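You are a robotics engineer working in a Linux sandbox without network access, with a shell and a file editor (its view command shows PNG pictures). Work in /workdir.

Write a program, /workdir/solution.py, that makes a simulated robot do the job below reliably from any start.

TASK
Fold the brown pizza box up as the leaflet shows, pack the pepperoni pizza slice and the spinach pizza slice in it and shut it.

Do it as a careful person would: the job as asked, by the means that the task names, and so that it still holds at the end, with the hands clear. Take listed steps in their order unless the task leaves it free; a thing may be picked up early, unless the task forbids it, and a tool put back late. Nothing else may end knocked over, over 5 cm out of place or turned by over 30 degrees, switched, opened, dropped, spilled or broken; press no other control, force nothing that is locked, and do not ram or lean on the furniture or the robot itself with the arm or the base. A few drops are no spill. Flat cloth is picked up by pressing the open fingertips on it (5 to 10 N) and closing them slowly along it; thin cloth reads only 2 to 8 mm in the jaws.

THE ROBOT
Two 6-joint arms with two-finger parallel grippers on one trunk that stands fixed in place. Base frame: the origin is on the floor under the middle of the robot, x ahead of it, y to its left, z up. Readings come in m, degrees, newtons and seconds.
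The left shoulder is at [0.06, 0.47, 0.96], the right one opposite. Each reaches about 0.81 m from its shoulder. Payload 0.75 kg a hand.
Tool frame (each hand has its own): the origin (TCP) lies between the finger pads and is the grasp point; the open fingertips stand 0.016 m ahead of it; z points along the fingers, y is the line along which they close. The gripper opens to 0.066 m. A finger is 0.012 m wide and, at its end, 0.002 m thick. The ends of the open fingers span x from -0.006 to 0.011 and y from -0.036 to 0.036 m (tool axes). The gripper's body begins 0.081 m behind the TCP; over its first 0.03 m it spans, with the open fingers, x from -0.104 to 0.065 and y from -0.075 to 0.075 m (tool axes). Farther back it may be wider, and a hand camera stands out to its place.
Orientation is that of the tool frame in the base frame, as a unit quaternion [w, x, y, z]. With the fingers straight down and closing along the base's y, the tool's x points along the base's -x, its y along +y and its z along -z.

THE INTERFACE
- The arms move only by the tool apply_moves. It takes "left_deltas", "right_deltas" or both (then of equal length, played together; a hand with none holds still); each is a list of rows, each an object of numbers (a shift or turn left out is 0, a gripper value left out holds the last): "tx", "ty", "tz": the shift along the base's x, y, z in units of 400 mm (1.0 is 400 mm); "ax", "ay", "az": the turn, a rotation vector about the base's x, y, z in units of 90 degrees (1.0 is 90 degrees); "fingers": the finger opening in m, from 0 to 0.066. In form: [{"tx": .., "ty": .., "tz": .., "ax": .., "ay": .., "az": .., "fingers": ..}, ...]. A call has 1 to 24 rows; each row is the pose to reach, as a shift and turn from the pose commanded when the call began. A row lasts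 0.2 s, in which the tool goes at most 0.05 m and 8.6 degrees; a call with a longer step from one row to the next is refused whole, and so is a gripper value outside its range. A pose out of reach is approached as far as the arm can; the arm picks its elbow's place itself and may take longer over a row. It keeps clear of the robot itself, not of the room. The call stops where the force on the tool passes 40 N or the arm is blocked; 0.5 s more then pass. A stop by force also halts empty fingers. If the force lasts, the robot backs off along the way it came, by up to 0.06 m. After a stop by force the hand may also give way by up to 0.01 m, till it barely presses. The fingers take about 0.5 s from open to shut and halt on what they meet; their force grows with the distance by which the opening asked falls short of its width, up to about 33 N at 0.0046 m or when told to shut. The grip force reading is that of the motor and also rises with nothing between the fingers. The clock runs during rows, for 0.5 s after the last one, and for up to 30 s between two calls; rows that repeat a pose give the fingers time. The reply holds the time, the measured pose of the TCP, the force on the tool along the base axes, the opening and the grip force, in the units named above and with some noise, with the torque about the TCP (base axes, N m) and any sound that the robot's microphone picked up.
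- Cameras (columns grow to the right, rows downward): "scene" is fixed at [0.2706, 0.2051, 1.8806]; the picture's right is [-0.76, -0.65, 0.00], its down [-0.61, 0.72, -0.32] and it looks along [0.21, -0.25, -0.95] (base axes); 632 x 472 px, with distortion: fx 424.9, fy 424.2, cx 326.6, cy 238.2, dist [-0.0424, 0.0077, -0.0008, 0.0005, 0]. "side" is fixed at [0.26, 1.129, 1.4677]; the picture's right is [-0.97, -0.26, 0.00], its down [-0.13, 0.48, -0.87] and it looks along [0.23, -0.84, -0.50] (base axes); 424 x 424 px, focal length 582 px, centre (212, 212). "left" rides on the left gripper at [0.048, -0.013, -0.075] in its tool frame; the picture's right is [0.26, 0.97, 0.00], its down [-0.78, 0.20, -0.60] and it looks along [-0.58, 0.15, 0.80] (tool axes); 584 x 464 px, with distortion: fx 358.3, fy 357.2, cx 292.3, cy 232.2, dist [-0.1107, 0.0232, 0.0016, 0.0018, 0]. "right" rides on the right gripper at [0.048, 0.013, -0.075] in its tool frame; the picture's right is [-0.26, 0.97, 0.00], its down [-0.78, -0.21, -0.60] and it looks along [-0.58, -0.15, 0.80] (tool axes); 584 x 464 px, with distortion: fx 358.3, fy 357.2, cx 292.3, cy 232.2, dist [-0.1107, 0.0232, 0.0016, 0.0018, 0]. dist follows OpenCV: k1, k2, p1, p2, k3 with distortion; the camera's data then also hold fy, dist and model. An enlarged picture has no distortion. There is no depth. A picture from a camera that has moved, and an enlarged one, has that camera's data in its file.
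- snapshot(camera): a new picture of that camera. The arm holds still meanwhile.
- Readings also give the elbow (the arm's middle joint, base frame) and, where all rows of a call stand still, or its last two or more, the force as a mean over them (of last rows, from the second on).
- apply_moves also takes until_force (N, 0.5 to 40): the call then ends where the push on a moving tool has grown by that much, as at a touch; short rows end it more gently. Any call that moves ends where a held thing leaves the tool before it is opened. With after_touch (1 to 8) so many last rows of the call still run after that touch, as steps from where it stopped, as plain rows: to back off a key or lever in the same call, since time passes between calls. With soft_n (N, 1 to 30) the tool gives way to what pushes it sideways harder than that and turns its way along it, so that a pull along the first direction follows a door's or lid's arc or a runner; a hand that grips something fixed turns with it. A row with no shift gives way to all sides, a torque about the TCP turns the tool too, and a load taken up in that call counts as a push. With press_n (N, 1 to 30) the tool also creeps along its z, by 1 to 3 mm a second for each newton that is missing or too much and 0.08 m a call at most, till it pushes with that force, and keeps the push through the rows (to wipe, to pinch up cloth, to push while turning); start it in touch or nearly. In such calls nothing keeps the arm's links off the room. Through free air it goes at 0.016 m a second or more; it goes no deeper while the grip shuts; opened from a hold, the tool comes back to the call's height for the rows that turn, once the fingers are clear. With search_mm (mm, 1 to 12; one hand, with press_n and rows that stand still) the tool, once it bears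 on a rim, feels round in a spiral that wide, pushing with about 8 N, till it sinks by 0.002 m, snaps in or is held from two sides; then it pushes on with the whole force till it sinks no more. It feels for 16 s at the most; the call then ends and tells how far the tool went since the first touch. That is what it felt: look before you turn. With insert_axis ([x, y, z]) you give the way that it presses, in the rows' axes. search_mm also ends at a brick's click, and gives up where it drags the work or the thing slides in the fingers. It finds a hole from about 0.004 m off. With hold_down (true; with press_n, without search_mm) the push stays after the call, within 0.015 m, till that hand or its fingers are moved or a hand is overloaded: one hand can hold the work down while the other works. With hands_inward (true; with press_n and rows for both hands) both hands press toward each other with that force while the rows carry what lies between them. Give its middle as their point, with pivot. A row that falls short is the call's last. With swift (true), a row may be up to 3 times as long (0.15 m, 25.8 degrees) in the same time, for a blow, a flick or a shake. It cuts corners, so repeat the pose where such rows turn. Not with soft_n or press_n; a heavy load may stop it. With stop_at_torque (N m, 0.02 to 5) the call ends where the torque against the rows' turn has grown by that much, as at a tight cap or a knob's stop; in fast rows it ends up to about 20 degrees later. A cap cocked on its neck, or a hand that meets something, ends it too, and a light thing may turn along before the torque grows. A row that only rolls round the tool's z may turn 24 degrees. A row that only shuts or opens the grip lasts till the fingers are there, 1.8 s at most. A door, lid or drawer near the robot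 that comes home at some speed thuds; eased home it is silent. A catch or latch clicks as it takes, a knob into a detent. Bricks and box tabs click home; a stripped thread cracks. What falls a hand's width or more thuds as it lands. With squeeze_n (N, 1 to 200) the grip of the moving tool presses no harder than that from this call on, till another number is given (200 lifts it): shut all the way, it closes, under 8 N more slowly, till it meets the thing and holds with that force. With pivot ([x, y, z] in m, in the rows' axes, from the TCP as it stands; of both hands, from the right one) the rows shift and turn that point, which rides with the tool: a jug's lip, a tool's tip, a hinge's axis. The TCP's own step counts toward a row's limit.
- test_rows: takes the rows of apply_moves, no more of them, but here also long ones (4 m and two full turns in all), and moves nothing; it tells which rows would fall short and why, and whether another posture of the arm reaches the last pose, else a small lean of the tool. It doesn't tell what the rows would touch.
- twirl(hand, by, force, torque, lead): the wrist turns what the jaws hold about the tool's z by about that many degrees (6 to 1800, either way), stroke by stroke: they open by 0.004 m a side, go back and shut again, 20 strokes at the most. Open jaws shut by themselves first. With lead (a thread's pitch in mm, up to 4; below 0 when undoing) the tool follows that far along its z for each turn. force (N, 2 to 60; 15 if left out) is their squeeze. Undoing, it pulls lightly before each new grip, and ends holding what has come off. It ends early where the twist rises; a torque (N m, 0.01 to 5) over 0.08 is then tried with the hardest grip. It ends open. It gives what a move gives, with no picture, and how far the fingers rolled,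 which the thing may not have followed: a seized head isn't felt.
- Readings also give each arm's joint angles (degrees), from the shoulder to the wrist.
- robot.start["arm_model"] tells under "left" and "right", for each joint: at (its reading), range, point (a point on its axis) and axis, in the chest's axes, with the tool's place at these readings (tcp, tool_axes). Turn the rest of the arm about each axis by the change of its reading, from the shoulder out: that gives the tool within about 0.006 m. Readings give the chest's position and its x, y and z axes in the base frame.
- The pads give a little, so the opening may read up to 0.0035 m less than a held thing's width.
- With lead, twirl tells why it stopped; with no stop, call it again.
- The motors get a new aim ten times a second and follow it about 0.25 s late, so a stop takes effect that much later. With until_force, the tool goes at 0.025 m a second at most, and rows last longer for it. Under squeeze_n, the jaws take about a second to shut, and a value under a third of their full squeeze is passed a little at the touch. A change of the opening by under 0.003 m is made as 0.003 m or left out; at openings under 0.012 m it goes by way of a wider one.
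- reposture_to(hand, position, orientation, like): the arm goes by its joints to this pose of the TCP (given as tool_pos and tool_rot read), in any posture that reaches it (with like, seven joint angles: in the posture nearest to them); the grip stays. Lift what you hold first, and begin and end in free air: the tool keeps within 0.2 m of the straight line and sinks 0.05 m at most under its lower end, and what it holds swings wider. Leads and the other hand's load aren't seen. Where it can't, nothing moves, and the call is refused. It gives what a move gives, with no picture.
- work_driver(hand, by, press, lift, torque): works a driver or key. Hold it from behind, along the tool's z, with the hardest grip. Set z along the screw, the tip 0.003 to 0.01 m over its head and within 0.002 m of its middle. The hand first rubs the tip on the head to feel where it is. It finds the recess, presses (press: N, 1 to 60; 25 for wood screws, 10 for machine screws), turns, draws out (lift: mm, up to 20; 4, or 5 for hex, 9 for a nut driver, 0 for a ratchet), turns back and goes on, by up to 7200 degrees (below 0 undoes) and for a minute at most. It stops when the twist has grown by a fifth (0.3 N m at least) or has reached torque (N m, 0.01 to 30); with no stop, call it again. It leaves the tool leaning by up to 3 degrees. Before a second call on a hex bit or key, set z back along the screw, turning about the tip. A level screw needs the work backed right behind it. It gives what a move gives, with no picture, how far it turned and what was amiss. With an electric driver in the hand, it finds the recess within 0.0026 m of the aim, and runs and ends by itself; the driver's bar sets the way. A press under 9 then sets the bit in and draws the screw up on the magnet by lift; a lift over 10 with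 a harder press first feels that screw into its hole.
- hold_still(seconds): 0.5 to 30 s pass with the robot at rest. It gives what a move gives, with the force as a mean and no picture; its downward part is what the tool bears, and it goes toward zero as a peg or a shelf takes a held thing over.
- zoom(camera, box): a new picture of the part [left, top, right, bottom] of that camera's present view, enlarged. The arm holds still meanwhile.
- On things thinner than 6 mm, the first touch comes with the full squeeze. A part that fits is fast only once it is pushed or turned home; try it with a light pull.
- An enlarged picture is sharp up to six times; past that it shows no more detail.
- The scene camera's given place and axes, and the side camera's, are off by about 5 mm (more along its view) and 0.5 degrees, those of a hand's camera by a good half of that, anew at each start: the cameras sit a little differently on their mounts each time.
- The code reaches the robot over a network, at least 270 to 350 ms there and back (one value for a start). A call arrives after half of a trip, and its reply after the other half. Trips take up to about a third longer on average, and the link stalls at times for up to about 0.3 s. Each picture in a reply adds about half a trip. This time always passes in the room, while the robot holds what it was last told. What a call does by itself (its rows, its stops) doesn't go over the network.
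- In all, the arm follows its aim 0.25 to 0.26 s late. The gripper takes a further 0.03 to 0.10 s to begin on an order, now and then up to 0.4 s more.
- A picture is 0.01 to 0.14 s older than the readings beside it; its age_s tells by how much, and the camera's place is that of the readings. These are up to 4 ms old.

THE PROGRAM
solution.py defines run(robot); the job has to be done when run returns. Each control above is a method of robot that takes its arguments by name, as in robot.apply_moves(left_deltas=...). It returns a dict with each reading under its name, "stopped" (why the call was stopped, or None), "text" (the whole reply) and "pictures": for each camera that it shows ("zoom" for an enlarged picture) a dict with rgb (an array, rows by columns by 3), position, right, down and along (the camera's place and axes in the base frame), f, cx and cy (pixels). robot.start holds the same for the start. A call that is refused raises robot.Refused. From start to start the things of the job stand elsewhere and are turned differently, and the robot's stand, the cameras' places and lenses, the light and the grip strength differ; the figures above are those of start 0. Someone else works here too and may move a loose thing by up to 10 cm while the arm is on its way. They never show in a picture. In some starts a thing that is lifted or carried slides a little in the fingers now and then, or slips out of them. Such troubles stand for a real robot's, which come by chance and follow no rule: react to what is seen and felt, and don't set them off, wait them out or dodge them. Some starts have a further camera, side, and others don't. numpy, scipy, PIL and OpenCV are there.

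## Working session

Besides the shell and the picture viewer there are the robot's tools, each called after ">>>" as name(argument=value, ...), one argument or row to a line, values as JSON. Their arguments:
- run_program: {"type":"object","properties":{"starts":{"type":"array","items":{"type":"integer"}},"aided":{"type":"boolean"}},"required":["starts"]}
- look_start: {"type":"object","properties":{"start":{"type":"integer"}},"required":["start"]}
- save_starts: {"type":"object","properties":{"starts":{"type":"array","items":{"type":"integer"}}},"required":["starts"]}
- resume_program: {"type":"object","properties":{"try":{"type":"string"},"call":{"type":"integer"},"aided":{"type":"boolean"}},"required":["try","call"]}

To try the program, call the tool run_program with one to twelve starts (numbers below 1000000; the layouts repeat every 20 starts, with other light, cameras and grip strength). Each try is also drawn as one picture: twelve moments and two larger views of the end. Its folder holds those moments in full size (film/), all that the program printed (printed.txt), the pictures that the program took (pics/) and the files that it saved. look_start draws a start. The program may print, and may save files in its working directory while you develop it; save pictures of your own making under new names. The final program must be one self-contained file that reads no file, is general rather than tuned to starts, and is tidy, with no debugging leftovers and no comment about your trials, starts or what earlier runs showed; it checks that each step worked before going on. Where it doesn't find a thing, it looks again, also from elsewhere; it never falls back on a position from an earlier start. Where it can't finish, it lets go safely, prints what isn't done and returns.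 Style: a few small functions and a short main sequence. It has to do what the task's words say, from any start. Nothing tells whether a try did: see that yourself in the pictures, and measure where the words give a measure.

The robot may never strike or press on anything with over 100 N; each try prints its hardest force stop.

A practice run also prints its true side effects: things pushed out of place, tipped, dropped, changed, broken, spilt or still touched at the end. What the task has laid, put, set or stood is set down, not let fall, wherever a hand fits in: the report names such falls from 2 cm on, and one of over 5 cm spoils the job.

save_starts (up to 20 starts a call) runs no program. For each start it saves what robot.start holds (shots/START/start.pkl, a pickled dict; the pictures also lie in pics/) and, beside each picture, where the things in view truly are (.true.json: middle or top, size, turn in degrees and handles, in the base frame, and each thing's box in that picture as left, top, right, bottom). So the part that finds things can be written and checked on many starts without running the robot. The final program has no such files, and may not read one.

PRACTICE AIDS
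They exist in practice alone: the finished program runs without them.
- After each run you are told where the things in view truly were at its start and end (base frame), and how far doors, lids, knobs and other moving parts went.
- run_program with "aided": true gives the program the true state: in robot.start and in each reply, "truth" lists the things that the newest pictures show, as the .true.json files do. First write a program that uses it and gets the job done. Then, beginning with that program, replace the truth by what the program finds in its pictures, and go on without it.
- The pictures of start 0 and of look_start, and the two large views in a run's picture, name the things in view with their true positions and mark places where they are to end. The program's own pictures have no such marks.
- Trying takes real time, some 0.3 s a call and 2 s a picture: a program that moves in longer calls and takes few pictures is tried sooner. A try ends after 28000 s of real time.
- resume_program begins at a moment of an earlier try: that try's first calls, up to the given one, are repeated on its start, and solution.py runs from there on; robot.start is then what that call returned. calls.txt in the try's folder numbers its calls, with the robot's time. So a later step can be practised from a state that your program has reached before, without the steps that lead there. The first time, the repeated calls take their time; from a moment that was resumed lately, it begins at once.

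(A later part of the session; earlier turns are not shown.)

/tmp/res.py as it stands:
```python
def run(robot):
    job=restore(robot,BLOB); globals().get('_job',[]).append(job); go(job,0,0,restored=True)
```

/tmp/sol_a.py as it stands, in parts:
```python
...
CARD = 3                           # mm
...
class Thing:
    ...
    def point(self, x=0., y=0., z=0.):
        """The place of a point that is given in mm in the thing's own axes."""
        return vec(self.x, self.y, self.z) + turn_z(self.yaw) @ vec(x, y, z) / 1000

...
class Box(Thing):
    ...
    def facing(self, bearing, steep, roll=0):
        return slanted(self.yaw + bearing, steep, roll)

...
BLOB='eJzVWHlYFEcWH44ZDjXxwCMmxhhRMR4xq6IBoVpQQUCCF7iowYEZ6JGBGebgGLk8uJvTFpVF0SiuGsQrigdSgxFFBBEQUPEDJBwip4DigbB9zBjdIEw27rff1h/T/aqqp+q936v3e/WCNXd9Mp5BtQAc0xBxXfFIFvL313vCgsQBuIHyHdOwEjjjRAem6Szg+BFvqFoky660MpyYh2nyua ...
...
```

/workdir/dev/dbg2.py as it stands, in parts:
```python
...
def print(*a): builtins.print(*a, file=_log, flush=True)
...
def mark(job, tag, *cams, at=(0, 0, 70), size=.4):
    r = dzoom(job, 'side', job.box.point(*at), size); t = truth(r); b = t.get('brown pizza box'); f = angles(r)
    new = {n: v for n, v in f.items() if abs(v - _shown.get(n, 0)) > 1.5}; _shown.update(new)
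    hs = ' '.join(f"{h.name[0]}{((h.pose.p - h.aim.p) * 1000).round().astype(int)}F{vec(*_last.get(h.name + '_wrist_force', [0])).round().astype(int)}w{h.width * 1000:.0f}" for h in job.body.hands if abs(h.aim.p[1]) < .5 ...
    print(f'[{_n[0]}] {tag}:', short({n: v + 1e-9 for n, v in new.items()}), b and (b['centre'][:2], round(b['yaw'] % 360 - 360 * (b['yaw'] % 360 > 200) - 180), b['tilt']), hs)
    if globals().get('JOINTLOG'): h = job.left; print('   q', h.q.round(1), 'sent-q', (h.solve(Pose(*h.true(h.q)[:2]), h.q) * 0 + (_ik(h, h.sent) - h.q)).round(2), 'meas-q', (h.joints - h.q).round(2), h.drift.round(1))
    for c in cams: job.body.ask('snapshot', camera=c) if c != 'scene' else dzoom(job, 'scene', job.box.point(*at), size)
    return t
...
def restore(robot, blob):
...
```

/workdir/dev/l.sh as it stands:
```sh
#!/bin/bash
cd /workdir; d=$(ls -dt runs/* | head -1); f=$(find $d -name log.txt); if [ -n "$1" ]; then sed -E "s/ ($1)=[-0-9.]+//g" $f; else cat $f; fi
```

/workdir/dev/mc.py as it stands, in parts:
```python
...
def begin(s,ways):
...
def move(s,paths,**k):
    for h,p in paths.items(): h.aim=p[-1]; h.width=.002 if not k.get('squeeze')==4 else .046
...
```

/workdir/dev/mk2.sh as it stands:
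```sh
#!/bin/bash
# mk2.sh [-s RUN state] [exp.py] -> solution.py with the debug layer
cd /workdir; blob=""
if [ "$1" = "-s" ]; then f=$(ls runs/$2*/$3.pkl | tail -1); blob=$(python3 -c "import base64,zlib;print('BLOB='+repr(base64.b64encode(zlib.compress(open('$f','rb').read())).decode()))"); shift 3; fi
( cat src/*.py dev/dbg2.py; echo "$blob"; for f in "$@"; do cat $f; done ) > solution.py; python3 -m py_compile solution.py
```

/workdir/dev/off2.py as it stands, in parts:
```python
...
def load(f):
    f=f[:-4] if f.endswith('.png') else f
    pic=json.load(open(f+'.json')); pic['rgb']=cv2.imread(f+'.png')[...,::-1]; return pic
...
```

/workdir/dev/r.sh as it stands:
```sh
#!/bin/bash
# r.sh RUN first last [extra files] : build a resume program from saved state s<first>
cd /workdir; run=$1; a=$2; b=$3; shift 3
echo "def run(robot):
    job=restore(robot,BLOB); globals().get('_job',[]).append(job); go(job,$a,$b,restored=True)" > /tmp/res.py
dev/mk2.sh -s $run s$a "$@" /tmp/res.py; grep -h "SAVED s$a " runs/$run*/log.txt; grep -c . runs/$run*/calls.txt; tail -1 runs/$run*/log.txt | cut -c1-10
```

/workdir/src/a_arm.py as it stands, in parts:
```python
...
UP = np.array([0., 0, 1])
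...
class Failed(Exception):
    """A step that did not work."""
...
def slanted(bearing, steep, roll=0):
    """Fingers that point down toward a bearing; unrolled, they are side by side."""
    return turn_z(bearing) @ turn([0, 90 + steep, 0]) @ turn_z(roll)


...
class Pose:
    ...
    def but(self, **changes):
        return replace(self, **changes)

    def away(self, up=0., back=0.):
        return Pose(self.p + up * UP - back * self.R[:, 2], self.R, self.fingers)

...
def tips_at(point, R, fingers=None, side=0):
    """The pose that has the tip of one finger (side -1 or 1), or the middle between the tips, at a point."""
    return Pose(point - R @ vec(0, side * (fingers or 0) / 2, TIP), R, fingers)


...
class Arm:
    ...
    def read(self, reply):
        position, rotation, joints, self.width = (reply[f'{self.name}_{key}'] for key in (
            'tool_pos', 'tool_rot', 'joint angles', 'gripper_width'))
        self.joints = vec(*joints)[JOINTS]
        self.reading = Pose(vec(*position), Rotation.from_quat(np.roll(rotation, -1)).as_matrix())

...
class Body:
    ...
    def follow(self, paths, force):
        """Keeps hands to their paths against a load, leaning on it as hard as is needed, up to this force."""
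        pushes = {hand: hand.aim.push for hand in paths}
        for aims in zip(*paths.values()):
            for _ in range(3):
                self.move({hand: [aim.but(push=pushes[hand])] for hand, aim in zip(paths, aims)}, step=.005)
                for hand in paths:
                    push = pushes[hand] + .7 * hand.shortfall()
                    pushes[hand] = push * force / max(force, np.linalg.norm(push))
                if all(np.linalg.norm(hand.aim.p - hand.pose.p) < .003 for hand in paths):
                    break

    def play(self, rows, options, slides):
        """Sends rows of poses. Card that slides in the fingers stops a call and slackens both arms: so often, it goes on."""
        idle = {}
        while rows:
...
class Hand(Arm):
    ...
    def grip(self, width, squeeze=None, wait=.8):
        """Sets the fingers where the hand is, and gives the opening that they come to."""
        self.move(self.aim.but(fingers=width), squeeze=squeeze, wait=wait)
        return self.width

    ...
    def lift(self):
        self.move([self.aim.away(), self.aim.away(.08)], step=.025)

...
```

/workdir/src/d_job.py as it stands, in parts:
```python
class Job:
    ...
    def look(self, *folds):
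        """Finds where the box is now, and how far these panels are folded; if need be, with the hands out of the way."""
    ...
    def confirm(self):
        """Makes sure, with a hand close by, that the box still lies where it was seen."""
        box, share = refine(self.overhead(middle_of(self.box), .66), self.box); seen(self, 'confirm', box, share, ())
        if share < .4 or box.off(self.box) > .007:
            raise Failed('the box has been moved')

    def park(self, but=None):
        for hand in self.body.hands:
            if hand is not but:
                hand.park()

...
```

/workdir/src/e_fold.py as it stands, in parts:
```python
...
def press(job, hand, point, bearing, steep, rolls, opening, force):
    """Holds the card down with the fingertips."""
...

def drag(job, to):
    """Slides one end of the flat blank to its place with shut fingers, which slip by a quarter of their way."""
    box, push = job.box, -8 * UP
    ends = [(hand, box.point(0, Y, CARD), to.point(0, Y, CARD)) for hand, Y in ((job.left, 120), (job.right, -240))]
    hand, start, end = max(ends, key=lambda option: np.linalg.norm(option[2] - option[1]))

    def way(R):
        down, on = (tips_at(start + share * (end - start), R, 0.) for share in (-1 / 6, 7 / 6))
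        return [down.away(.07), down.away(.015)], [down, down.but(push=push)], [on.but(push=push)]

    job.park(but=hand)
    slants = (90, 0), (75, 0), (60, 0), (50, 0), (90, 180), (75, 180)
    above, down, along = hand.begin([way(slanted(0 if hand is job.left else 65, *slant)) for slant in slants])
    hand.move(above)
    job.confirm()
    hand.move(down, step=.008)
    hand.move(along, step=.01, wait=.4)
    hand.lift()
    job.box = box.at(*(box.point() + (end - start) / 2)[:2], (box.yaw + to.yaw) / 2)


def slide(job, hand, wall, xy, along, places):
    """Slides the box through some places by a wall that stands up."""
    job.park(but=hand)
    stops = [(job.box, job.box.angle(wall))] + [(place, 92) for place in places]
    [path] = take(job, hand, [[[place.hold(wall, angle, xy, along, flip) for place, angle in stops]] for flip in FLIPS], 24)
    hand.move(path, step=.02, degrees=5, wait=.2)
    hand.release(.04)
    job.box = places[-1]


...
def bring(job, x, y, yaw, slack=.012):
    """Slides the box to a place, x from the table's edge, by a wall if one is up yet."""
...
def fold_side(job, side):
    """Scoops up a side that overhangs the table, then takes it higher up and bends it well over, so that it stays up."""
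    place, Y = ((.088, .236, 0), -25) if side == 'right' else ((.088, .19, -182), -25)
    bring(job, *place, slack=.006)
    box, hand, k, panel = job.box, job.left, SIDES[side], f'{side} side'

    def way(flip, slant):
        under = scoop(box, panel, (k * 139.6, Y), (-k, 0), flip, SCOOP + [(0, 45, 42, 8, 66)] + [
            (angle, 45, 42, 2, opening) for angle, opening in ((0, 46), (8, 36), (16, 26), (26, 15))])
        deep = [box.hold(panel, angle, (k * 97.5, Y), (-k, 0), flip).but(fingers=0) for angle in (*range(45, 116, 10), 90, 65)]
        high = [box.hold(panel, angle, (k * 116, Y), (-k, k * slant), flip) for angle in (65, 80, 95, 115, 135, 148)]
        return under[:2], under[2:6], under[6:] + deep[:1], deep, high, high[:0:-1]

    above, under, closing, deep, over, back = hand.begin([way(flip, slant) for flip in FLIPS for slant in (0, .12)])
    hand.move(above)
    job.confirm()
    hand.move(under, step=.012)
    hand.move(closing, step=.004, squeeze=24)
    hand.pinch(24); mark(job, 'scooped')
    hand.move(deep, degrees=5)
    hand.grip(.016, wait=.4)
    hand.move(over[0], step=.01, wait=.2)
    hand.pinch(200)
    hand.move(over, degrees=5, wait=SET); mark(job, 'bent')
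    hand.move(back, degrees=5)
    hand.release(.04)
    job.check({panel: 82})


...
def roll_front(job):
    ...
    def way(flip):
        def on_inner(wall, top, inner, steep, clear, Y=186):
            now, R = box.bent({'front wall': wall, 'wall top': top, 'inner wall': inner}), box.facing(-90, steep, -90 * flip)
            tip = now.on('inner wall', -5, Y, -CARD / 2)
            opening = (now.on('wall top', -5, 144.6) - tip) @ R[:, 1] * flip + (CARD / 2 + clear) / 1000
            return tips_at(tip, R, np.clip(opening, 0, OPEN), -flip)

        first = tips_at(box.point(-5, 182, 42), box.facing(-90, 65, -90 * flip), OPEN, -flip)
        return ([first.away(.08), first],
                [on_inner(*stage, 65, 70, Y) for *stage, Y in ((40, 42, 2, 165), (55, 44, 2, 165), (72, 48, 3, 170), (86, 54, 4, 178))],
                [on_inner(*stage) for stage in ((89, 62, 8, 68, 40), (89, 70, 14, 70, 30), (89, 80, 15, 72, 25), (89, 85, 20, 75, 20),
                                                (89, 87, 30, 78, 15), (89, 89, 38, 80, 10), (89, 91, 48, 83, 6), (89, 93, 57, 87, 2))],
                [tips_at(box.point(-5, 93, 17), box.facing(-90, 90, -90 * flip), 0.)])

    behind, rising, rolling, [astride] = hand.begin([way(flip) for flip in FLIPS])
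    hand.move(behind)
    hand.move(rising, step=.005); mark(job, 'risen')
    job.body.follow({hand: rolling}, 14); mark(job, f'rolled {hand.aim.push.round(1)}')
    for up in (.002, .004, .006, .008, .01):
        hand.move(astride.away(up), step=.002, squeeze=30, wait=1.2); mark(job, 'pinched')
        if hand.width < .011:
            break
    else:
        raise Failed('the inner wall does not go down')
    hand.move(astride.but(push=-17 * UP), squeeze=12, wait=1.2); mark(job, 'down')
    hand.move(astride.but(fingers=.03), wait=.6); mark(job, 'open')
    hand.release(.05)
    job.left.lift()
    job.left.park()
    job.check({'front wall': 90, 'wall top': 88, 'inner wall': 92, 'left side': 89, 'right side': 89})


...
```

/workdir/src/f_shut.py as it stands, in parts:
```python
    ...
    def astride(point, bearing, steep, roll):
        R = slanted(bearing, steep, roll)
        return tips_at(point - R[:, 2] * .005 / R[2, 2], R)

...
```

```bash
cd /workdir; for s in 4 16; do sed -n '/edge/,$p' runs/073_start$s/log.txt | cut -c1-220; done; echo; sed -n '/edge/,$p' runs/073_start0/log.txt | grep -v -E 'confirm|SAVED' | cut -c1-170
```

```text
edge 0.35600000000000015
SAVED s0 at call 84
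== 0 fold_side right
[85]   look (0.504,0.245,-23) 0.98 d=[ 8.6 -0.9] 0.6 
[88]   confirm (0.504,0.245,-23) 0.96 d=[ 8.5 -1.1] 0.6 
[92]   look (0.411,0.242,-10) 0.96 d=[ 9.1 -0.4] 0.2 
[97]   confirm (0.411,0.242,-10) 0.93 d=[ 9. -0.] 0.2 
STOP 99 stopped in row 8 (right hand): the force on the tool passed its limit at 40 N (the readings are from after the stop); the commanded pose is now the measured one
TEXT 99 ['stops so far: 1, the hardest at 40 N']
FAILED a move was stopped: stopped in row 8 (right hand): the force on the tool passed its limit at 40 N (the readings are from after the stop); the commanded pose is now the measured one
[100] failed:  ([0.337, 0.267], 4, 51) r[-110   33  -14]F[5 8 0]w0
edge 0.3532500000000002
SAVED s0 at call 85
== 0 fold_side right
[86]   look (0.513,0.259,-28) 0.98 d=[-2.1  1.6] 0.3 
[89]   confirm (0.513,0.258,-28) 0.97 d=[-2.3  1.4] 0.3 
[93]   look (0.405,0.242,-13) 0.97 d=[-0.9  0.7] 0.7 
[98]   confirm (0.405,0.242,-13) 0.97 d=[-1.   0.6] 0.7 
STOP 100 stopped in row 9 (right hand): the force on the tool passed its limit at 40 N (the readings are from after the stop); the commanded pose is now the measured one
TEXT 100 ['stops so far: 1, the hardest at 40 N']
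FAILED a move was stopped: stopped in row 9 (right hand): the force on the tool passed its limit at 40 N (the readings are from after the stop); the commanded pose is now the measured one
[101] failed:  ([0.331, 0.242], 2, 52) r[-118   30  -13]F[ 5  8 -2]w0

edge 0.3502500000000002
== 0 fold_side right
[84]   look (0.493,0.234,-3) 0.98 d=[0.2 3.3] -0.4 
[91]   look (0.442,0.239,4) 0.97 d=[-0.1  3.7] 0.3 
[100]   look (0.433,0.230,3) 0.98 d=[1. 4.] -0.5 
[107] scooped: rs=40 ([0.43, 0.226], 3, 2) l[0 0 1]F[ 1 -2 -6]w2 r[1 2 9]F[ 3  3 -4]w0
[115] bent: rbe=-13 rfe=-13 rs=141 ([0.434, 0.225], 3, 0) l[ 0 -2  3]F[-10   5   8]w3 r[ 2  2 13]F[ 2  3 -3]w0
[119]   look (0.434,0.230,3) 0.97 d=[0.8 3.4] -0.2 right side=83/80
== 1 fold_side left
[120]   look (0.434,0.230,3) 0.95 d=[0.7 3.5] -0.2 
[133]   look (0.438,0.189,-181) 0.98 d=[0.7 2.2] -0.2 
[141] scooped: ls=38 rs=82 ([0.442, 0.186], -181, 1) l[ 1 -2  2]F[ 1 -3 -4]w3
[149] bent: lbe=-14 lfe=-14 ls=141 ([0.438, 0.185], -181, 0) l[0 0 3]F[-10   5   7]w3
[153]   look (0.439,0.188,-181) 0.97 d=[1.4 2. ] 0.3 left side=81/80
== 2 fold_ear left front
[154]   look (0.440,0.188,-181) 0.97 d=[1.5 2.1] 0.3 
[164]   look (0.392,0.223,-180) 0.97 d=[1.8 1.9] 0.5 
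[178] bent: lfe=156 ls=83 ([0.383, 0.22], -179, 0) l[-2 -5  2]F[ 6 -9 -5]w4 r[0 4 0]F[-2 -1  8]w0
[183]   look (0.389,0.223,-180) 0.97 d=[2.5 2. ] 0.4 left front ear=92/89
== 3 fold_ear left back
[184]   look (0.389,0.223,-180) 0.97 d=[2.5 1.9] 0.4 
[199] bent: lbe=153 lfe=89 ([0.387, 0.222], -179, 0) l[4 5 1]F[ 6 -1 -4]w4 r[2 2 0]F[-4 -6 11]w0
[204]   look (0.390,0.224,-180) 0.94 d=[1.6 2. ] 0.3 left back ear=87/89
== 4 fold_ear right front
[205]   look (0.390,0.224,-180) 0.94 d=[1.6 2. ] 0.3 
[220] bent: lbe=89 rfe=159 rs=87 ([0.397, 0.222], -182, 0) l[-1 -3  1]F[-6  2  2]w3 r[2 2 0]F[-1 -2  8]w0
[225]   look (0.394,0.225,-181) 0.85 d=[0.6 2.3] -0.3 right front ear=92/88
== 5 fold_ear right back
[226]   look (0.394,0.225,-181) 0.86 d=[0.6 2.2] -0.3 
[241] bent: rbe=157 rfe=88 rs=82 ([0.396, 0.224], -182, 0) l[0 5 0]F[-9  7  4]w4 r[3 1 0]F[-1 -4 12]w0
[246]   look (0.393,0.227,-181) 0.85 d=[0.4 2.2] 0.2 right back ear=92/90
== 6 crease_front
[247]   look (0.393,0.227,-181) 0.86 d=[0.4 2.2] 0.2 
[259]   look (0.400,0.079,-187) 0.95 d=[1.1 2.4] -0.1 
[270] risen: fw=79 iw=5 rbe=90 wt=6 ([0.4, 0.077], -187, 0) l[-2  1 -1]F[-3  2 18]w45 r[ 3 -2 -1]F[ -8 -14   1]w13
STOP 274 stopped in row 2 (right hand): the held thing left the tool; the commanded pose is now the measured one
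STOP 279 stopped in row 4 (right hand): the held thing left the tool; the commanded pose is now the measured one
[283] creased: fw=13 iw=11 wt=79 ([0.4, 0.076], -187, 0) l[-2  1 -1]F[ 2 -2  8]w45 r[ 2  1 -1]F[ -5 -10   7]w13
[292]   look (0.401,0.079,-187) 0.92 d=[1.2 2.3] 0.1 front wall=36/nan
== 7 roll_front
[293]   look (0.401,0.080,-187) 0.93 d=[1.2 2.5] 0.1 
[302] risen: fw=83 iw=3 wt=58 ([0.4, 0.077], -187, 0) l[-1  0 -1]F[-2  2 16]w45 r[ 4 -2  0]F[ -8 -10   2]w66
[319] rolled [ 2.5 -3.2 -2.1]: fw=89 iw=53 ls=90 rfe=90 rs=90 wt=98 ([0.4, 0.076], -187, 0) l[-1  0 -1]F[ 0  1 15]w45 r[ 2 -1  0]F[-10  -8   6]w28
[321] pinched: iw=65 wt=95 ([0.399, 0.076], -187, 0) l[-2 -1 -1]F[-2  1 16]w45 r[2 4 2]F[ -8 -11   1]w19
[323] pinched: iw=67 wt=93 ([0.399, 0.076], -187, 0) l[-2 -1 -1]F[-1  0 15]w45 r[2 4 0]F[ 8 10 -6]w19
[325] pinched: iw=78 wt=86 ([0.399, 0.076], -187, 1) l[-2 -1 -1]F[-2  1 18]w45 r[2 3 1]F[ 8 11 -8]w17
[327] pinched: iw=109 ls=88 rs=88 wt=71 ([0.4, 0.076], -187, 1) l[-1  0 -1]F[ 2 -2 16]w45 r[ 2  0 -1]F[10 13 -8]w8
HEARD 328 ['heard: click, click']
[329] down: iw=97 wt=84 ([0.4, 0.076], -187, 0) l[-2 -1 -1]F[ 2 -2 15]w45 r[  0  -1 -10]F[ 6 10 15]w9
[331] open:  ([0.4, 0.076], -187, 0) l[-2  0 -1]F[ 1 -2 16]w45 r[ -2  -3 -12]F[ 0 -1 -1]w30
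[337]   look (0.400,0.079,-187) 0.98 d=[1.3 3.2] -0.1 front wall=90/89
== 8 lock_front
[338]   look (0.400,0.079,-187) 0.99 d=[1.3 3.1] -0.1 
[344] pressed: iw=93 wt=86 ([0.399, 0.076], -187, 0) r[ 0  0 -2]F[ 7 10 16]w50
[346] pressed: iw=89 wt=90 ([0.399, 0.076], -187, 0) r[ 0 -1 -2]F[-5 -7 22]w50
== 9 raise_back
[348]   look (0.400,0.079,-187) 0.97 d=[1.3 3. ] -0.0 
[357]   look (0.406,0.086,-181) 0.98 d=[1.5 2.8] 0.1 
[368] up: l=42 ([0.405, 0.083], -181, 1) l[2 1 1]F[-4  7  1]w66 r[ 1 -2  0]F[-2 -4 21]w60
[370]   look (0.406,0.086,-181) 0.97 d=[0.8 2.7] 0.1 back wall=44/nan
== 10 crease_wing left
[371]   look (0.406,0.086,-181) 0.96 d=[0.9 2.9] 0.2 back wall=44/nan lid=18/20
[379] bent: f=-4 lw=113 l=19 ([0.405, 0.083], -181, 0) l[ 1 -1  1]F[-6  3 -1]w2 r[ 1 -1  0]F[ 0 -1 19]w60
[383]   look (0.406,0.087,-181) 0.97 d=[0.9 3.9] 0.1 left wing=70/65
== 11 crease_wing right
[384]   look (0.406,0.086,-181) 0.97 d=[1.  2.9] 0.1 back wall=43/nan lid=18/19
[393] bent: f=-10 lw=65 rw=113 ([0.404, 0.084], -181, 1) l[0 1 1]F[11 -3 -2]w2 r[ 1 -1  0]F[ 0 -1 21]w60
[397]   look (0.406,0.086,-181) 0.89 d=[0.6 2.4] 0.3 right wing=66/65
== 12 crease_flap
[398]   look (0.406,0.086,-181) 0.98 d=[0.8 2.2] 0.2 back wall=45/nan lid=15/18
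[407] bent: bw=39 f=118 l=21 rw=65 ([0.404, 0.084], -181, 1) l[-1 -2 -1]F[-3  4  2]w2 r[ 1 -1  0]F[ 1  0 20]w60
[411]   look (0.405,0.092,-181) 0.77 d=[1.2 7.5] 0.4 flap=70/68
== 13 pack pepperoni -43
[414]   look (0.406,0.092,-180) 0.82 d=[0.9 7.5] 0.5 
[424]   look (0.419,0.010,-160) 0.93 d=[-0.6 11.9] 0.6 
[427]   spinach (0.696,-0.228,30) 0.90 d=[-2.6  7. ] 0.4 
[427]   pepperoni (0.586,-0.305,37) 0.71 d=[-1.4  7.5] 0.5 
[430]   hand (0.598,-0.304,38) 0.57 d=[10.8  8.5] 0.5 
[436] put: iw=91 l=19 wt=88 ([0.42, -0.002], -161, 0) r[-2  0 -2]F[ -7 -13   5]w46
[441]   look (0.420,0.010,-160) 0.95 d=[-0.5 11.9] 0.6 
[442]   pepperoni (0.422,0.039,-70) 0.20 d=[27.2 -4.9] -89.8 
[442]   spinach (0.697,-0.228,30) 0.87 d=[-3.   6.9] 0.4 
[442]   pepperoni (0.395,0.049,19) 0.86 d=[-0.1  5. ] -0.8 
== 14 pack spinach 27
[443]   look (0.419,0.010,-160) 0.94 d=[-0.7 11.8] 0.5 
[444]   spinach (0.697,-0.228,30) 0.87 d=[-2.7  7.1] 0.4 
[447]   hand (0.702,-0.233,31) 0.38 d=[1.7 2.4] 0.6 
FAILED the spinach slice has been moved
[448] failed: f=68 ([0.42, -0.002], -161, 0) r[0 3 1]F[2 1 4]w66
```

```bash
cd /workdir && sed -n '/== 6/,$p' runs/073_start1/log.txt | grep -v -E 'confirm' | cut -c1-170
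```

```text
== 6 crease_front
[236]   look (0.400,0.224,-181) 0.90 d=[0.2 0. ] -0.3 
[248]   look (0.404,0.078,-187) 0.96 d=[-0.1  1.2] -0.3 
[259] risen: fw=78 iw=5 rbe=89 wt=6 ([0.404, 0.078], -187, 0) l[ 0  1 -2]F[ 3 -2 14]w45 r[ 3 -3 -1]F[-10 -15   1]w13
STOP 264 stopped in row 3 (right hand): the held thing left the tool; the commanded pose is now the measured one
[274] creased: fw=12 iw=10 wt=79 ([0.404, 0.078], -187, 0) l[ 0  1 -1]F[0 0 8]w45 r[ 1 -1 -2]F[ -5 -10   6]w12
[283]   look (0.405,0.079,-187) 0.94 d=[0.9 0.6] 0.1 front wall=33/nan
SAVED s7 at call 283
== 7 roll_front
[284]   look (0.405,0.079,-187) 0.93 d=[0.8 0.5] 0.1 
[293] risen: fw=80 iw=3 wt=60 ([0.404, 0.078], -187, 0) l[-1  1 -2]F[ 0  0 14]w45 r[ 4 -4  0]F[ -9 -11   3]w66
[312] rolled [ 1.  -1.  -3.4]: fw=89 iw=53 ls=90 rfe=90 rs=91 wt=98 ([0.404, 0.078], -187, 0) l[-1  1 -2]F[ 1 -1 14]w45 r[-1  1 -1]F[-9 -9  5]w27
[314] pinched: iw=63 wt=96 ([0.403, 0.077], -188, 0) l[-2 -1 -1]F[ 2 -2 16]w45 r[-2  5  0]F[-8 -8  0]w20
[316] pinched: iw=67 wt=93 ([0.403, 0.076], -188, 1) l[-2 -1 -1]F[ 1 -2 16]w45 r[-2  5  1]F[-2 -2 -5]w20
[318] pinched: iw=71 wt=91 ([0.403, 0.076], -188, 1) l[-2 -1 -1]F[ 1  0 16]w45 r[-2  5  0]F[ 7 11 -9]w19
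[320] pinched: bw=2 iw=78 wt=86 ([0.403, 0.076], -188, 2) l[-2 -1  0]F[ 0  0 16]w45 r[-3  5 -1]F[ 3  5 -8]w18
[322] pinched: iw=82 wt=83 ([0.403, 0.076], -188, 2) l[-2 -1  0]F[ 1  0 17]w45 r[-2  4 -2]F[13 18 -8]w17
FAILED the inner wall does not go down
[323] failed:  ([0.403, 0.076], -188, 2) l[-2 -1  0]F[ 1  0 17]w45 r[-2  4 -2]F[13 18 -8]w17
```

```bash
cd /workdir && python3 - <<'E'
s=open('src/e_fold.py').read()
s=s.replace("""                [tips_at(box.point(-5, 93, 17), box.facing(-90, 90, -90 * flip), 0.)])

    behind, rising, rolling, [astride] =""","""                [tips_at(box.point(-5, 93, 16), box.facing(-90, steep, -90 * flip), 0.) for steep in (94, 76, 90)])

    behind, rising, rolling, (straddling, rocked, astride) =""")
a=s.index("    for up in (.002, .004"); b=s.index("    hand.move(astride.but(push=-17")
s=s[:a]+"""    for _ in range(3):
        hand.move(straddling.but(fingers=.026), step=.003)
        hand.grip(0, squeeze=200); mark(job, 'pinched')
        hand.move(rocked, degrees=2, wait=.8); mark(job, 'rocked')
        if hand.width < .016:
            hand.move(astride, degrees=3, wait=.4); mark(job, 'astride')
        if hand.width < .011:
            break
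    else:
        raise Failed('the inner wall does not go down')
"""+s[b:]
a=s.index('def drag(job, to):'); b=s.index('def slide(')
s=s[:a]+'''def drag(job, to):
    """Slides the flat blank by its base and its lid with the shut fingers, which slip by a quarter of their way."""
    def way(xy, R):
        start, end = job.box.point(*xy, CARD), to.point(*xy, CARD)
        down, on = (tips_at(start + share * (end - start), R, 0.) for share in (-1 / 6, 7 / 6))
        return [down.away(.07), down.away(.015)], [down, down.but(push=-8 * UP)], [on.but(push=-8 * UP)]

    slants = (90, 0), (75, 0), (60, 0), (50, 0), (90, 180), (75, 180)
    ways = {hand: hand.begin([way(xy, slanted(bearing, *slant)) for slant in slants])
            for hand, xy, bearing in ((job.left, (30, 60), 0), (job.right, (40, -260), 70))}
    above, down, along = ({hand: way[stage] for hand, way in ways.items()} for stage in range(3))
    job.body.move(above)
    job.confirm()
    job.body.move(down, step=.008)
    job.body.move(along, step=.01, wait=.4)
    job.body.move({hand: [hand.aim.away(), hand.aim.away(.08)] for hand in ways})
    job.box = to


'''+s[b:]
s=s.replace("""    bring(job, *place, slack=.006)
""","""    bring(job, *place, slack=.006)
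    job.right.park()
""")
open('src/e_fold.py','w').write(s)
E
dev/r.sh 073_start1 7 8
```

```text
SAVED s7 at call 283
runs/073_start1/calls.txt:324
runs/073_start16/calls.txt:102tail: option used in invalid context -- 1
```

>>> resume_program(
  try="073_start1",
  call=283,
  aided=true,
)

```text
start 1: the program ran to its end; ended at 676 s after 63 calls; force stops 0; side effects: none; picture: runs/074_start1/film.png
truly, at the start (base frame, m): brown pizza box middle [0.552, 0.247, 0.741], turned 168.0 degrees; pepperoni pizza slice middle [0.433, -0.236, 0.763], turned -91.0 degrees; brown pizza box inside top [0.552, 0.246, 0.743], turned 168.0 degrees; spinach pizza slice middle [0.568, -0.247, 0.763], turned -98.0 degrees; brown pizza box lid flap middle [0.481, -0.092, 0.741], turned to 0.0 degrees (shut 90.0, open 0.0); brown pizza box right lid wing middle [0.399, 0.035, 0.741], turned to 0.0 degrees (shut 90.0, open 0.0); serving board middle [0.501, -0.242, 0.746], turned -94.0 degrees; brown pizza box right side middle [0.439, 0.271, 0.741], turned to 0.0 degrees (shut 90.0, open 0.0); brown pizza box right back ear middle [0.414, 0.154, 0.741], turned to 0.0 degrees (shut 90.0, open 0.0); brown pizza box lid middle [0.504, 0.016, 0.741], turned to 0.0 degrees (shut 90.0, open 0.0); brown pizza box right front ear middle [0.464, 0.391, 0.741], turned to -0.0 degrees (shut 90.0, open 0.0); brown pizza box back wall middle [0.527, 0.129, 0.741], turned to -0.0 degrees (shut 90.0, open 0.0); brown pizza box left lid wing middle [0.606, -0.009, 0.741], turned to 0.0 degrees (shut 90.0, open 0.0); brown pizza box front wall middle [0.577, 0.366, 0.741], turned to -0.0 degrees (shut 90.0, open 0.0); brown pizza box wall top middle [0.583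, 0.392, 0.741], turned to -0.0 degrees (shut 90.0, open 0.0); brown pizza box inner wall middle [0.588, 0.419, 0.741], turned to 0.0 degrees (shut 90.0, open 0.0)
truly, at the end (base frame, m): brown pizza box middle [0.404, 0.077, 0.742], turned -7.0 degrees; pepperoni pizza slice middle [0.433, -0.236, 0.763], turned -91.0 degrees; brown pizza box inside top [0.404, 0.079, 0.743], turned -7.0 degrees; spinach pizza slice middle [0.568, -0.247, 0.763], turned -98.0 degrees; brown pizza box lid flap middle [0.446, 0.422, 0.742], turned to 0.0 degrees (shut 90.0, open 0.0); brown pizza box left lid wing middle [0.328, 0.328, 0.742], turned to 0.6 degrees (shut 90.0, open 0.0)
truly, parts that move: brown pizza box lid flap turns from 90 (shut) to 0 (open) degrees: 0 at the start, 0 to 0 on the way, 0 at the end; brown pizza box right lid wing turns from 90 (shut) to 0 (open) degrees: 0 at the start, -0.2 to 0.8 on the way, 0.6 at the end; brown pizza box right side turns from 90 (shut) to 0 (open) degrees: 0 at the start, 0 to 140.6 on the way, 88.8 at the end; brown pizza box right back ear turns from 90 (shut) to 0 (open) degrees: 0 at the start, -12.5 to 157.9 on the way, 88.4 at the end; brown pizza box lid turns from 90 (shut) to 0 (open) degrees: 0 at the start, -1 to 0.2 on the way, 0.1 at the end; brown pizza box right front ear turns from 90 (shut) to 0 (open) degrees: -0 at the start, -12.6 to 158.7 on the way, 89.6 at the end; brown pizza box back wall turns from 90 (shut) to 0 (open) degrees: -0 at the start, -0.9 to 0.8 on the way, -0.2 at the end; brown pizza box left lid wing turns from 90 (shut) to 0 (open) degrees: 0 at the start, 0 to 0.8 on the way, 0.6 at the end
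```

```bash
cd /workdir && dev/l.sh | cut -c1-170; cat dev/off2.py; python3 - <<'E'
import pickle,cv2,numpy as np
L=pickle.load(open('runs/073_start0/looks.pkl','rb'))
ims=[cv2.imdecode(l['pic']['rgb'],1)[:,:,::-1] for l in L if l['tag']=='hand']
ims.append(cv2.resize(cv2.imdecode([l for l in L if l['n']==424][0]['pic']['rgb'],1)[:,:,::-1],(620,464)))
cv2.imwrite('pics/m.png',np.hstack(ims))
E
```

```text
SAVED s7 at call 0
== 7 roll_front
[1]   look (0.405,0.079,-187) 0.93 d=[0.7 0.5] 0.0 
TEXT 3 ["left joints allow a turn about the tool's z of: [280.0, -70.0]"]
[4]   confirm (0.404,0.079,-187) 0.90 d=[0.4 0.5] 0.0 
TEXT 7 ["right joints allow a turn about the tool's z of: [160.0, -190.0]"]
[10] risen: fw=80 iw=3 lbe=89 lfe=89 ls=82 rbe=89 rfe=88 rs=82 wt=60 ([0.404, 0.078], -187, 0) l[-1  1 -1]F[ 2 -1 16]w45 r[ 4 -4  0]F[-8 -9  3]w66
[28] rolled [ 0.9 -1.5 -2.8]: fw=89 iw=51 ls=91 rfe=90 rs=92 wt=98 ([0.404, 0.078], -187, 0) l[-2  1 -1]F[ 1  0 15]w45 r[-1  0  0]F[-10 -10   6]w29
[31] pinched: iw=64 wt=96 ([0.404, 0.077], -187, 0) l[-2  1 -1]F[ 1  1 14]w45 r[-1  5  3]F[ -9 -11   2]w21
[33] rocked: iw=68 wt=92 ([0.404, 0.077], -187, 0) l[-2  1 -1]F[ 1 -1 15]w45 r[-1  5  6]F[ 7 10 -1]w18
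[36] pinched: ls=89 rs=89 ([0.404, 0.076], -187, 0) l[-2  0 -1]F[ 0  0 14]w45 r[-1  4  4]F[ -9 -14   4]w20
[38] rocked: iw=105 wt=69 ([0.404, 0.077], -187, 0) l[-2  0 -1]F[ 1  2 15]w45 r[-1  2  5]F[6 8 0]w13
[40] astride: fw=90 iw=108 wt=72 ([0.404, 0.077], -187, 0) l[-2  0 -1]F[ 0 -1 14]w45 r[-1  1  3]F[-11 -16   7]w10
HEARD 41 ['heard: click, click']
[42] down: iw=99 wt=81 ([0.404, 0.076], -187, 0) l[-2  0 -1]F[ 0 -1 15]w45 r[ -4   0 -12]F[ 4  8 13]w9
[44] open:  ([0.404, 0.077], -187, 0) l[-2  0 -1]F[ 3 -2 16]w45 r[-1 -2 -7]F[-6 -8 -1]w30
[50]   look (0.405,0.077,-187) 0.97 d=[0.6 0.1] 0.3 front wall=100/90
SAVED s8 at call 50
== 8 lock_front
[51]   look (0.405,0.077,-187) 0.96 d=[0.6 0.3] 0.3 
[55]   confirm (0.404,0.077,-187) 0.96 d=[-0.1  0.1] 0.1 
[57] pressed:  ([0.404, 0.077], -187, 0) r[ 0  0 -2]F[ 4  4 16]w50
[59] pressed: iw=97 ([0.404, 0.077], -187, 0) r[ 0  0 -3]F[ 5  7 24]w50
[62] end:  ([0.404, 0.077], -187, 0) 
import os,sys,glob,json,pickle,time
for _f in ('a_arm','b_box','c_sight'): exec(compile(open(f'/workdir/src/{_f}.py').read(),_f,'exec'))
np.set_printoptions(precision=3,suppress=True,linewidth=200)
def load(f):
    f=f[:-4] if f.endswith('.png') else f
    pic=json.load(open(f+'.json')); pic['rgb']=cv2.imread(f+'.png')[...,::-1]; return pic
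def mont(ims,cols,w,name='/workdir/pics/m.png'):
    h=w*3//4; W=np.zeros((h*-(-len(ims)//cols),w*cols,3),'u1')
    for i,m in enumerate(ims):
        k=min(w/m.shape[1],h/m.shape[0]); m=cv2.resize(m,None,fx=k,fy=k,interpolation=cv2.INTER_AREA if k<1 else cv2.INTER_CUBIC)[:h,:w]
        W[h*(i//cols):h*(i//cols)+m.shape[0],w*(i%cols):w*(i%cols)+m.shape[1]]=m
    cv2.imwrite(name,W[...,::-1])
def draw(v,thing,text=''):
    im=np.ascontiguousarray(np.clip(np.moveaxis(v.rgb,0,2)-8,0,255).astype('u1')); im[v.robot>0,2]=110
    w,n=outline(v,thing)
    for p in v.project(w@np.vstack(thing.solids())): cv2.circle(im,tuple(np.round(p*4).astype(int)),5,(255,0,255),-1,shift=2)
    cv2.putText(im,text,(5,36),0,1.2,(255,255,0),2); return im
def things(s): return {t['name']:t for t in json.load(open(f'/workdir/shots/{s}/pics/000_scene.true.json'))['things']}
```

View /workdir/pics/m.png

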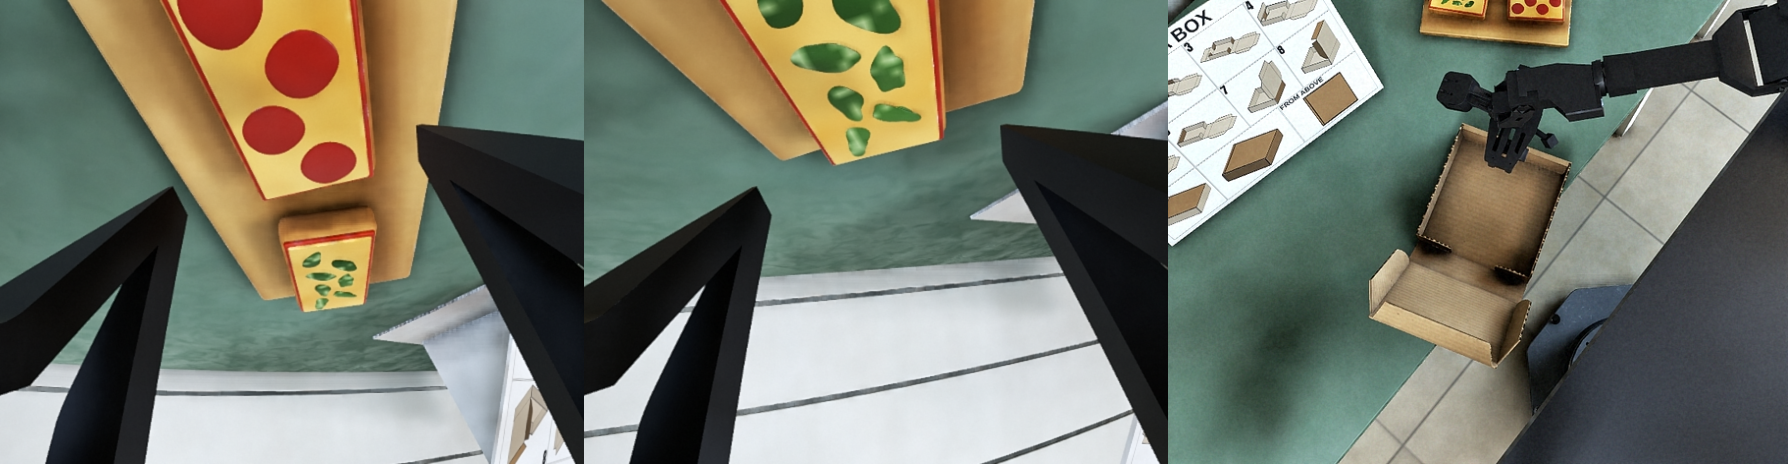

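```bash
cd /workdir && sed -i 's#runs/$run\*/#runs/$run/#g; s#^cd /workdir; run=$1;#cd /workdir; run=$(basename $(ls -d runs/$1* | head -1));#' dev/r.sh && sed -i 's#f=$(ls runs/$2\*/$3.pkl | tail -1)#f=$(ls runs/$2*/$3.pkl | head -1)#' dev/mk2.sh && cat > /tmp/e41.py <<'E'
def run(robot):
    job=restore(robot,BLOB); job.look(); _shown.clear()
    for Y in (93, 90):
        press(job, job.right, (-10, Y, 53), -90, 90, (0, 180), .05, 8)
        for f in (15, 15, 20):
            job.right.move(job.right.aim.but(push=-f * UP), wait=1.6); t = mark(job, f'pressed {Y} {f}', at=(0, 90, 40), size=.12); print('   ', [t[n]['now'] for n in ('front wall', 'wall top', 'inner wall') if n in t])
        job.right.lift(); t = mark(job, 'free', at=(0, 90, 40), size=.25); print('   ', [t[n]['now'] for n in ('front wall', 'wall top', 'inner wall') if n in t])
E
dev/mk2.sh -s 074 s8 /tmp/e41.py
```

```text
(no output)
```

>>> resume_program(
  try="074_start1",
  call=333,
  aided=true,
)

```text
start 1: the program ran to its end; ended at 696 s after 26 calls; force stops 0; side effects: none; picture: runs/075_start1/film.png
truly, at the start (base frame, m): brown pizza box middle [0.552, 0.247, 0.741], turned 168.0 degrees; pepperoni pizza slice middle [0.433, -0.236, 0.763], turned -91.0 degrees; brown pizza box inside top [0.552, 0.246, 0.743], turned 168.0 degrees; spinach pizza slice middle [0.568, -0.247, 0.763], turned -98.0 degrees; brown pizza box lid flap middle [0.481, -0.092, 0.741], turned to 0.0 degrees (shut 90.0, open 0.0); brown pizza box right lid wing middle [0.399, 0.035, 0.741], turned to 0.0 degrees (shut 90.0, open 0.0); serving board middle [0.501, -0.242, 0.746], turned -94.0 degrees; brown pizza box right side middle [0.439, 0.271, 0.741], turned to 0.0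 degrees (shut 90.0, open 0.0); brown pizza box right back ear middle [0.414, 0.154, 0.741], turned to 0.0 degrees (shut 90.0, open 0.0); brown pizza box lid middle [0.504, 0.016, 0.741], turned to 0.0 degrees (shut 90.0, open 0.0); brown pizza box right front ear middle [0.464, 0.391, 0.741], turned to -0.0 degrees (shut 90.0, open 0.0); brown pizza box back wall middle [0.527, 0.129, 0.741], turned to -0.0 degrees (shut 90.0, open 0.0); brown pizza box left lid wing middle [0.606, -0.009, 0.741], turned to 0.0 degrees (shut 90.0, open 0.0); brown pizza box front wall middle [0.577, 0.366, 0.741], turned to -0.0 degrees (shut 90.0, open 0.0); brown pizza box wall top middle [0.583, 0.392, 0.741], turned to -0.0 degrees (shut 90.0, open 0.0); brown pizza box inner wall middle [0.588, 0.419, 0.741], turned to 0.0 degrees (shut 90.0, open 0.0)
truly, at the end (base frame, m): brown pizza box middle [0.403, 0.076, 0.742], turned -7.0 degrees; pepperoni pizza slice middle [0.433, -0.236, 0.763], turned -91.0 degrees; brown pizza box inside top [0.403, 0.078, 0.743], turned -7.0 degrees; spinach pizza slice middle [0.568, -0.247, 0.763], turned -98.0 degrees; brown pizza box wall top middle [0.391, -0.017, 0.789], turned to 91.0 degrees (shut 90.0, open 0.0); brown pizza box inner wall middle [0.392, -0.013, 0.766], turned to 88.1 degrees (shut 90.0, open 0.0); brown pizza box front wall middle [0.391, -0.02, 0.766], turned to 89.4 degrees (shut 90.0, open 0.0); brown pizza box left front ear middle [0.329, -0.009, 0.766], turned to 89.6 degrees (shut 90.0, open 0.0); brown pizza box right side middle [0.494, 0.065, 0.766], turned to 89.3 degrees (shut 90.0, open 0.0); brown pizza box left side middle [0.312, 0.087, 0.766], turned to 89.3 degrees (shut 90.0, open 0.0); brown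 pizza box right back ear middle [0.479, 0.161, 0.766], turned to 88.4 degrees (shut 90.0, open 0.0); brown pizza box left back ear middle [0.35, 0.177, 0.766], turned to 89.1 degrees (shut 90.0, open 0.0); brown pizza box back wall middle [0.418, 0.196, 0.742], turned to -0.2 degrees (shut 90.0, open 0.0); serving board middle [0.501, -0.242, 0.746], turned -94.0 degrees; brown pizza box lid middle [0.432, 0.31, 0.741], turned to 0.2 degrees (shut 90.0, open 0.0); brown pizza box right lid wing middle [0.537, 0.3, 0.742], turned to 0.6 degrees (shut 90.0, open 0.0)
truly, parts that move: brown pizza box lid flap turns from 90 (shut) to 0 (open) degrees: 0 at the start, 0 to 0 on the way, 0 at the end; brown pizza box right lid wing turns from 90 (shut) to 0 (open) degrees: 0 at the start, 0 to 0.7 on the way, 0.6 at the end; brown pizza box right side turns from 90 (shut) to 0 (open) degrees: 0 at the start, 0 to 91.6 on the way, 89.3 at the end; brown pizza box right back ear turns from 90 (shut) to 0 (open) degrees: 0 at the start, 0 to 88.5 on the way, 88.4 at the end; brown pizza box lid turns from 90 (shut) to 0 (open) degrees: 0 at the start, -0.9 to 0.2 on the way, 0.2 at the end; brown pizza box right front ear turns from 90 (shut) to 0 (open) degrees: -0 at the start, -0 to 99.3 on the way, 89.6 at the end; brown pizza box back wall turns from 90 (shut) to 0 (open) degrees: -0 at the start, -2 to 0.1 on the way, -0.2 at the end; brown pizza box left lid wing turns from 90 (shut) to 0 (open) degrees: 0 at the start, 0 to 0.6 on the way, 0.6 at the end
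```

```bash
cd /workdir && dev/l.sh | cut -c1-170; ls runs/075*/pics | head -30; cat dev/mont.py
```

```text
[1]   look (0.405,0.077,-187) 0.95 d=[0.8 0.1] 0.4 
TEXT 2 ["right joints allow a turn about the tool's z of: [110.0, -230.0]"]
[5]   confirm (0.405,0.077,-187) 0.95 d=[0.8 0.1] 0.3 
[8] pressed 93 15: fw=89 iw=97 lbe=89 lfe=90 ls=89 rbe=88 rfe=90 rs=89 wt=82 ([0.404, 0.077], -187, 0) r[ 0 -1 -3]F[ 5  6 23]w50
    [89.4, 82.1, 97.0]
[10] pressed 93 15:  ([0.404, 0.077], -187, 0) r[ 0 -1 -3]F[ 4  4 24]w50
    [89.4, 82.4, 96.7]
[12] pressed 93 20: iw=94 wt=85 ([0.404, 0.077], -187, 2) r[ 0 -2 -3]F[-6 -8 28]w50
    [89.4, 85.2, 93.9]
[14] free:  ([0.403, 0.077], -187, 0) r[ 2  1 -1]F[ 2  2 -6]w50
    [89.4, 85.2, 93.9]
[17]   confirm (0.405,0.077,-187) 0.91 d=[ 1.9 -0.4] 0.5 
[20] pressed 90 15: iw=90 wt=90 ([0.403, 0.077], -187, 0) r[-1  1 -3]F[ 5  5 25]w50
    [89.4, 89.6, 89.5]
[22] pressed 90 15:  ([0.403, 0.077], -187, 0) r[-1  1 -3]F[ 4  6 25]w50
    [89.4, 89.6, 89.5]
[24] pressed 90 20:  ([0.403, 0.076], -187, 1) r[-1 -1 -3]F[-5 -7 27]w50
    [89.4, 90.9, 88.2]
[26] free:  ([0.403, 0.076], -187, 0) r[-1  1  0]F[ 1  1 -5]w50
    [89.4, 91.0, 88.1]
382_zoom.json
382_zoom.png
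383_zoom.json
383_zoom.png
387_zoom.json
387_zoom.png
390_zoom.json
390_zoom.png
392_zoom.json
392_zoom.png
394_zoom.json
394_zoom.png
397_zoom.json
397_zoom.png
400_zoom.json
400_zoom.png
403_zoom.json
403_zoom.png
405_zoom.json
405_zoom.png
407_zoom.json
407_zoom.png
409_zoom.json
409_zoom.png
#!/usr/bin/env python3
"""mont.py RUN [cols] [scale] pattern... -> pics/m.png"""
import sys,glob,os
from PIL import Image,ImageDraw
run=sorted(glob.glob(f'/workdir/runs/{sys.argv[1]}*'))[-1] if sys.argv[1]!='last' else sorted(glob.glob('/workdir/runs/*'),key=os.path.getmtime)[-1]
cols=int(sys.argv[2]); w=int(sys.argv[3])
fs=[]
for p in sys.argv[4:] or ['pics/*']:
    fs+=[f for f in sorted(glob.glob(f'{run}/{p}.png')) if '000_' not in f]
fs=sorted(set(fs))
h=w*3//4; rows=-(-len(fs)//cols)
W=Image.new('RGB',(w*cols,h*rows))
for i,f in enumerate(fs):
    m=Image.open(f).convert('RGB'); k=min(w/m.width,h/m.height); m=m.resize((int(m.width*k),int(m.height*k)),Image.LANCZOS)
    d=ImageDraw.Draw(m); d.rectangle([0,0,90,12],fill=0); d.text((2,0),os.path.basename(f)[:-4],fill=(255,255,0))
    W.paste(m,(w*(i%cols),h*(i//cols)))
W.save('/workdir/pics/m.png'); print(run,len(fs))
```

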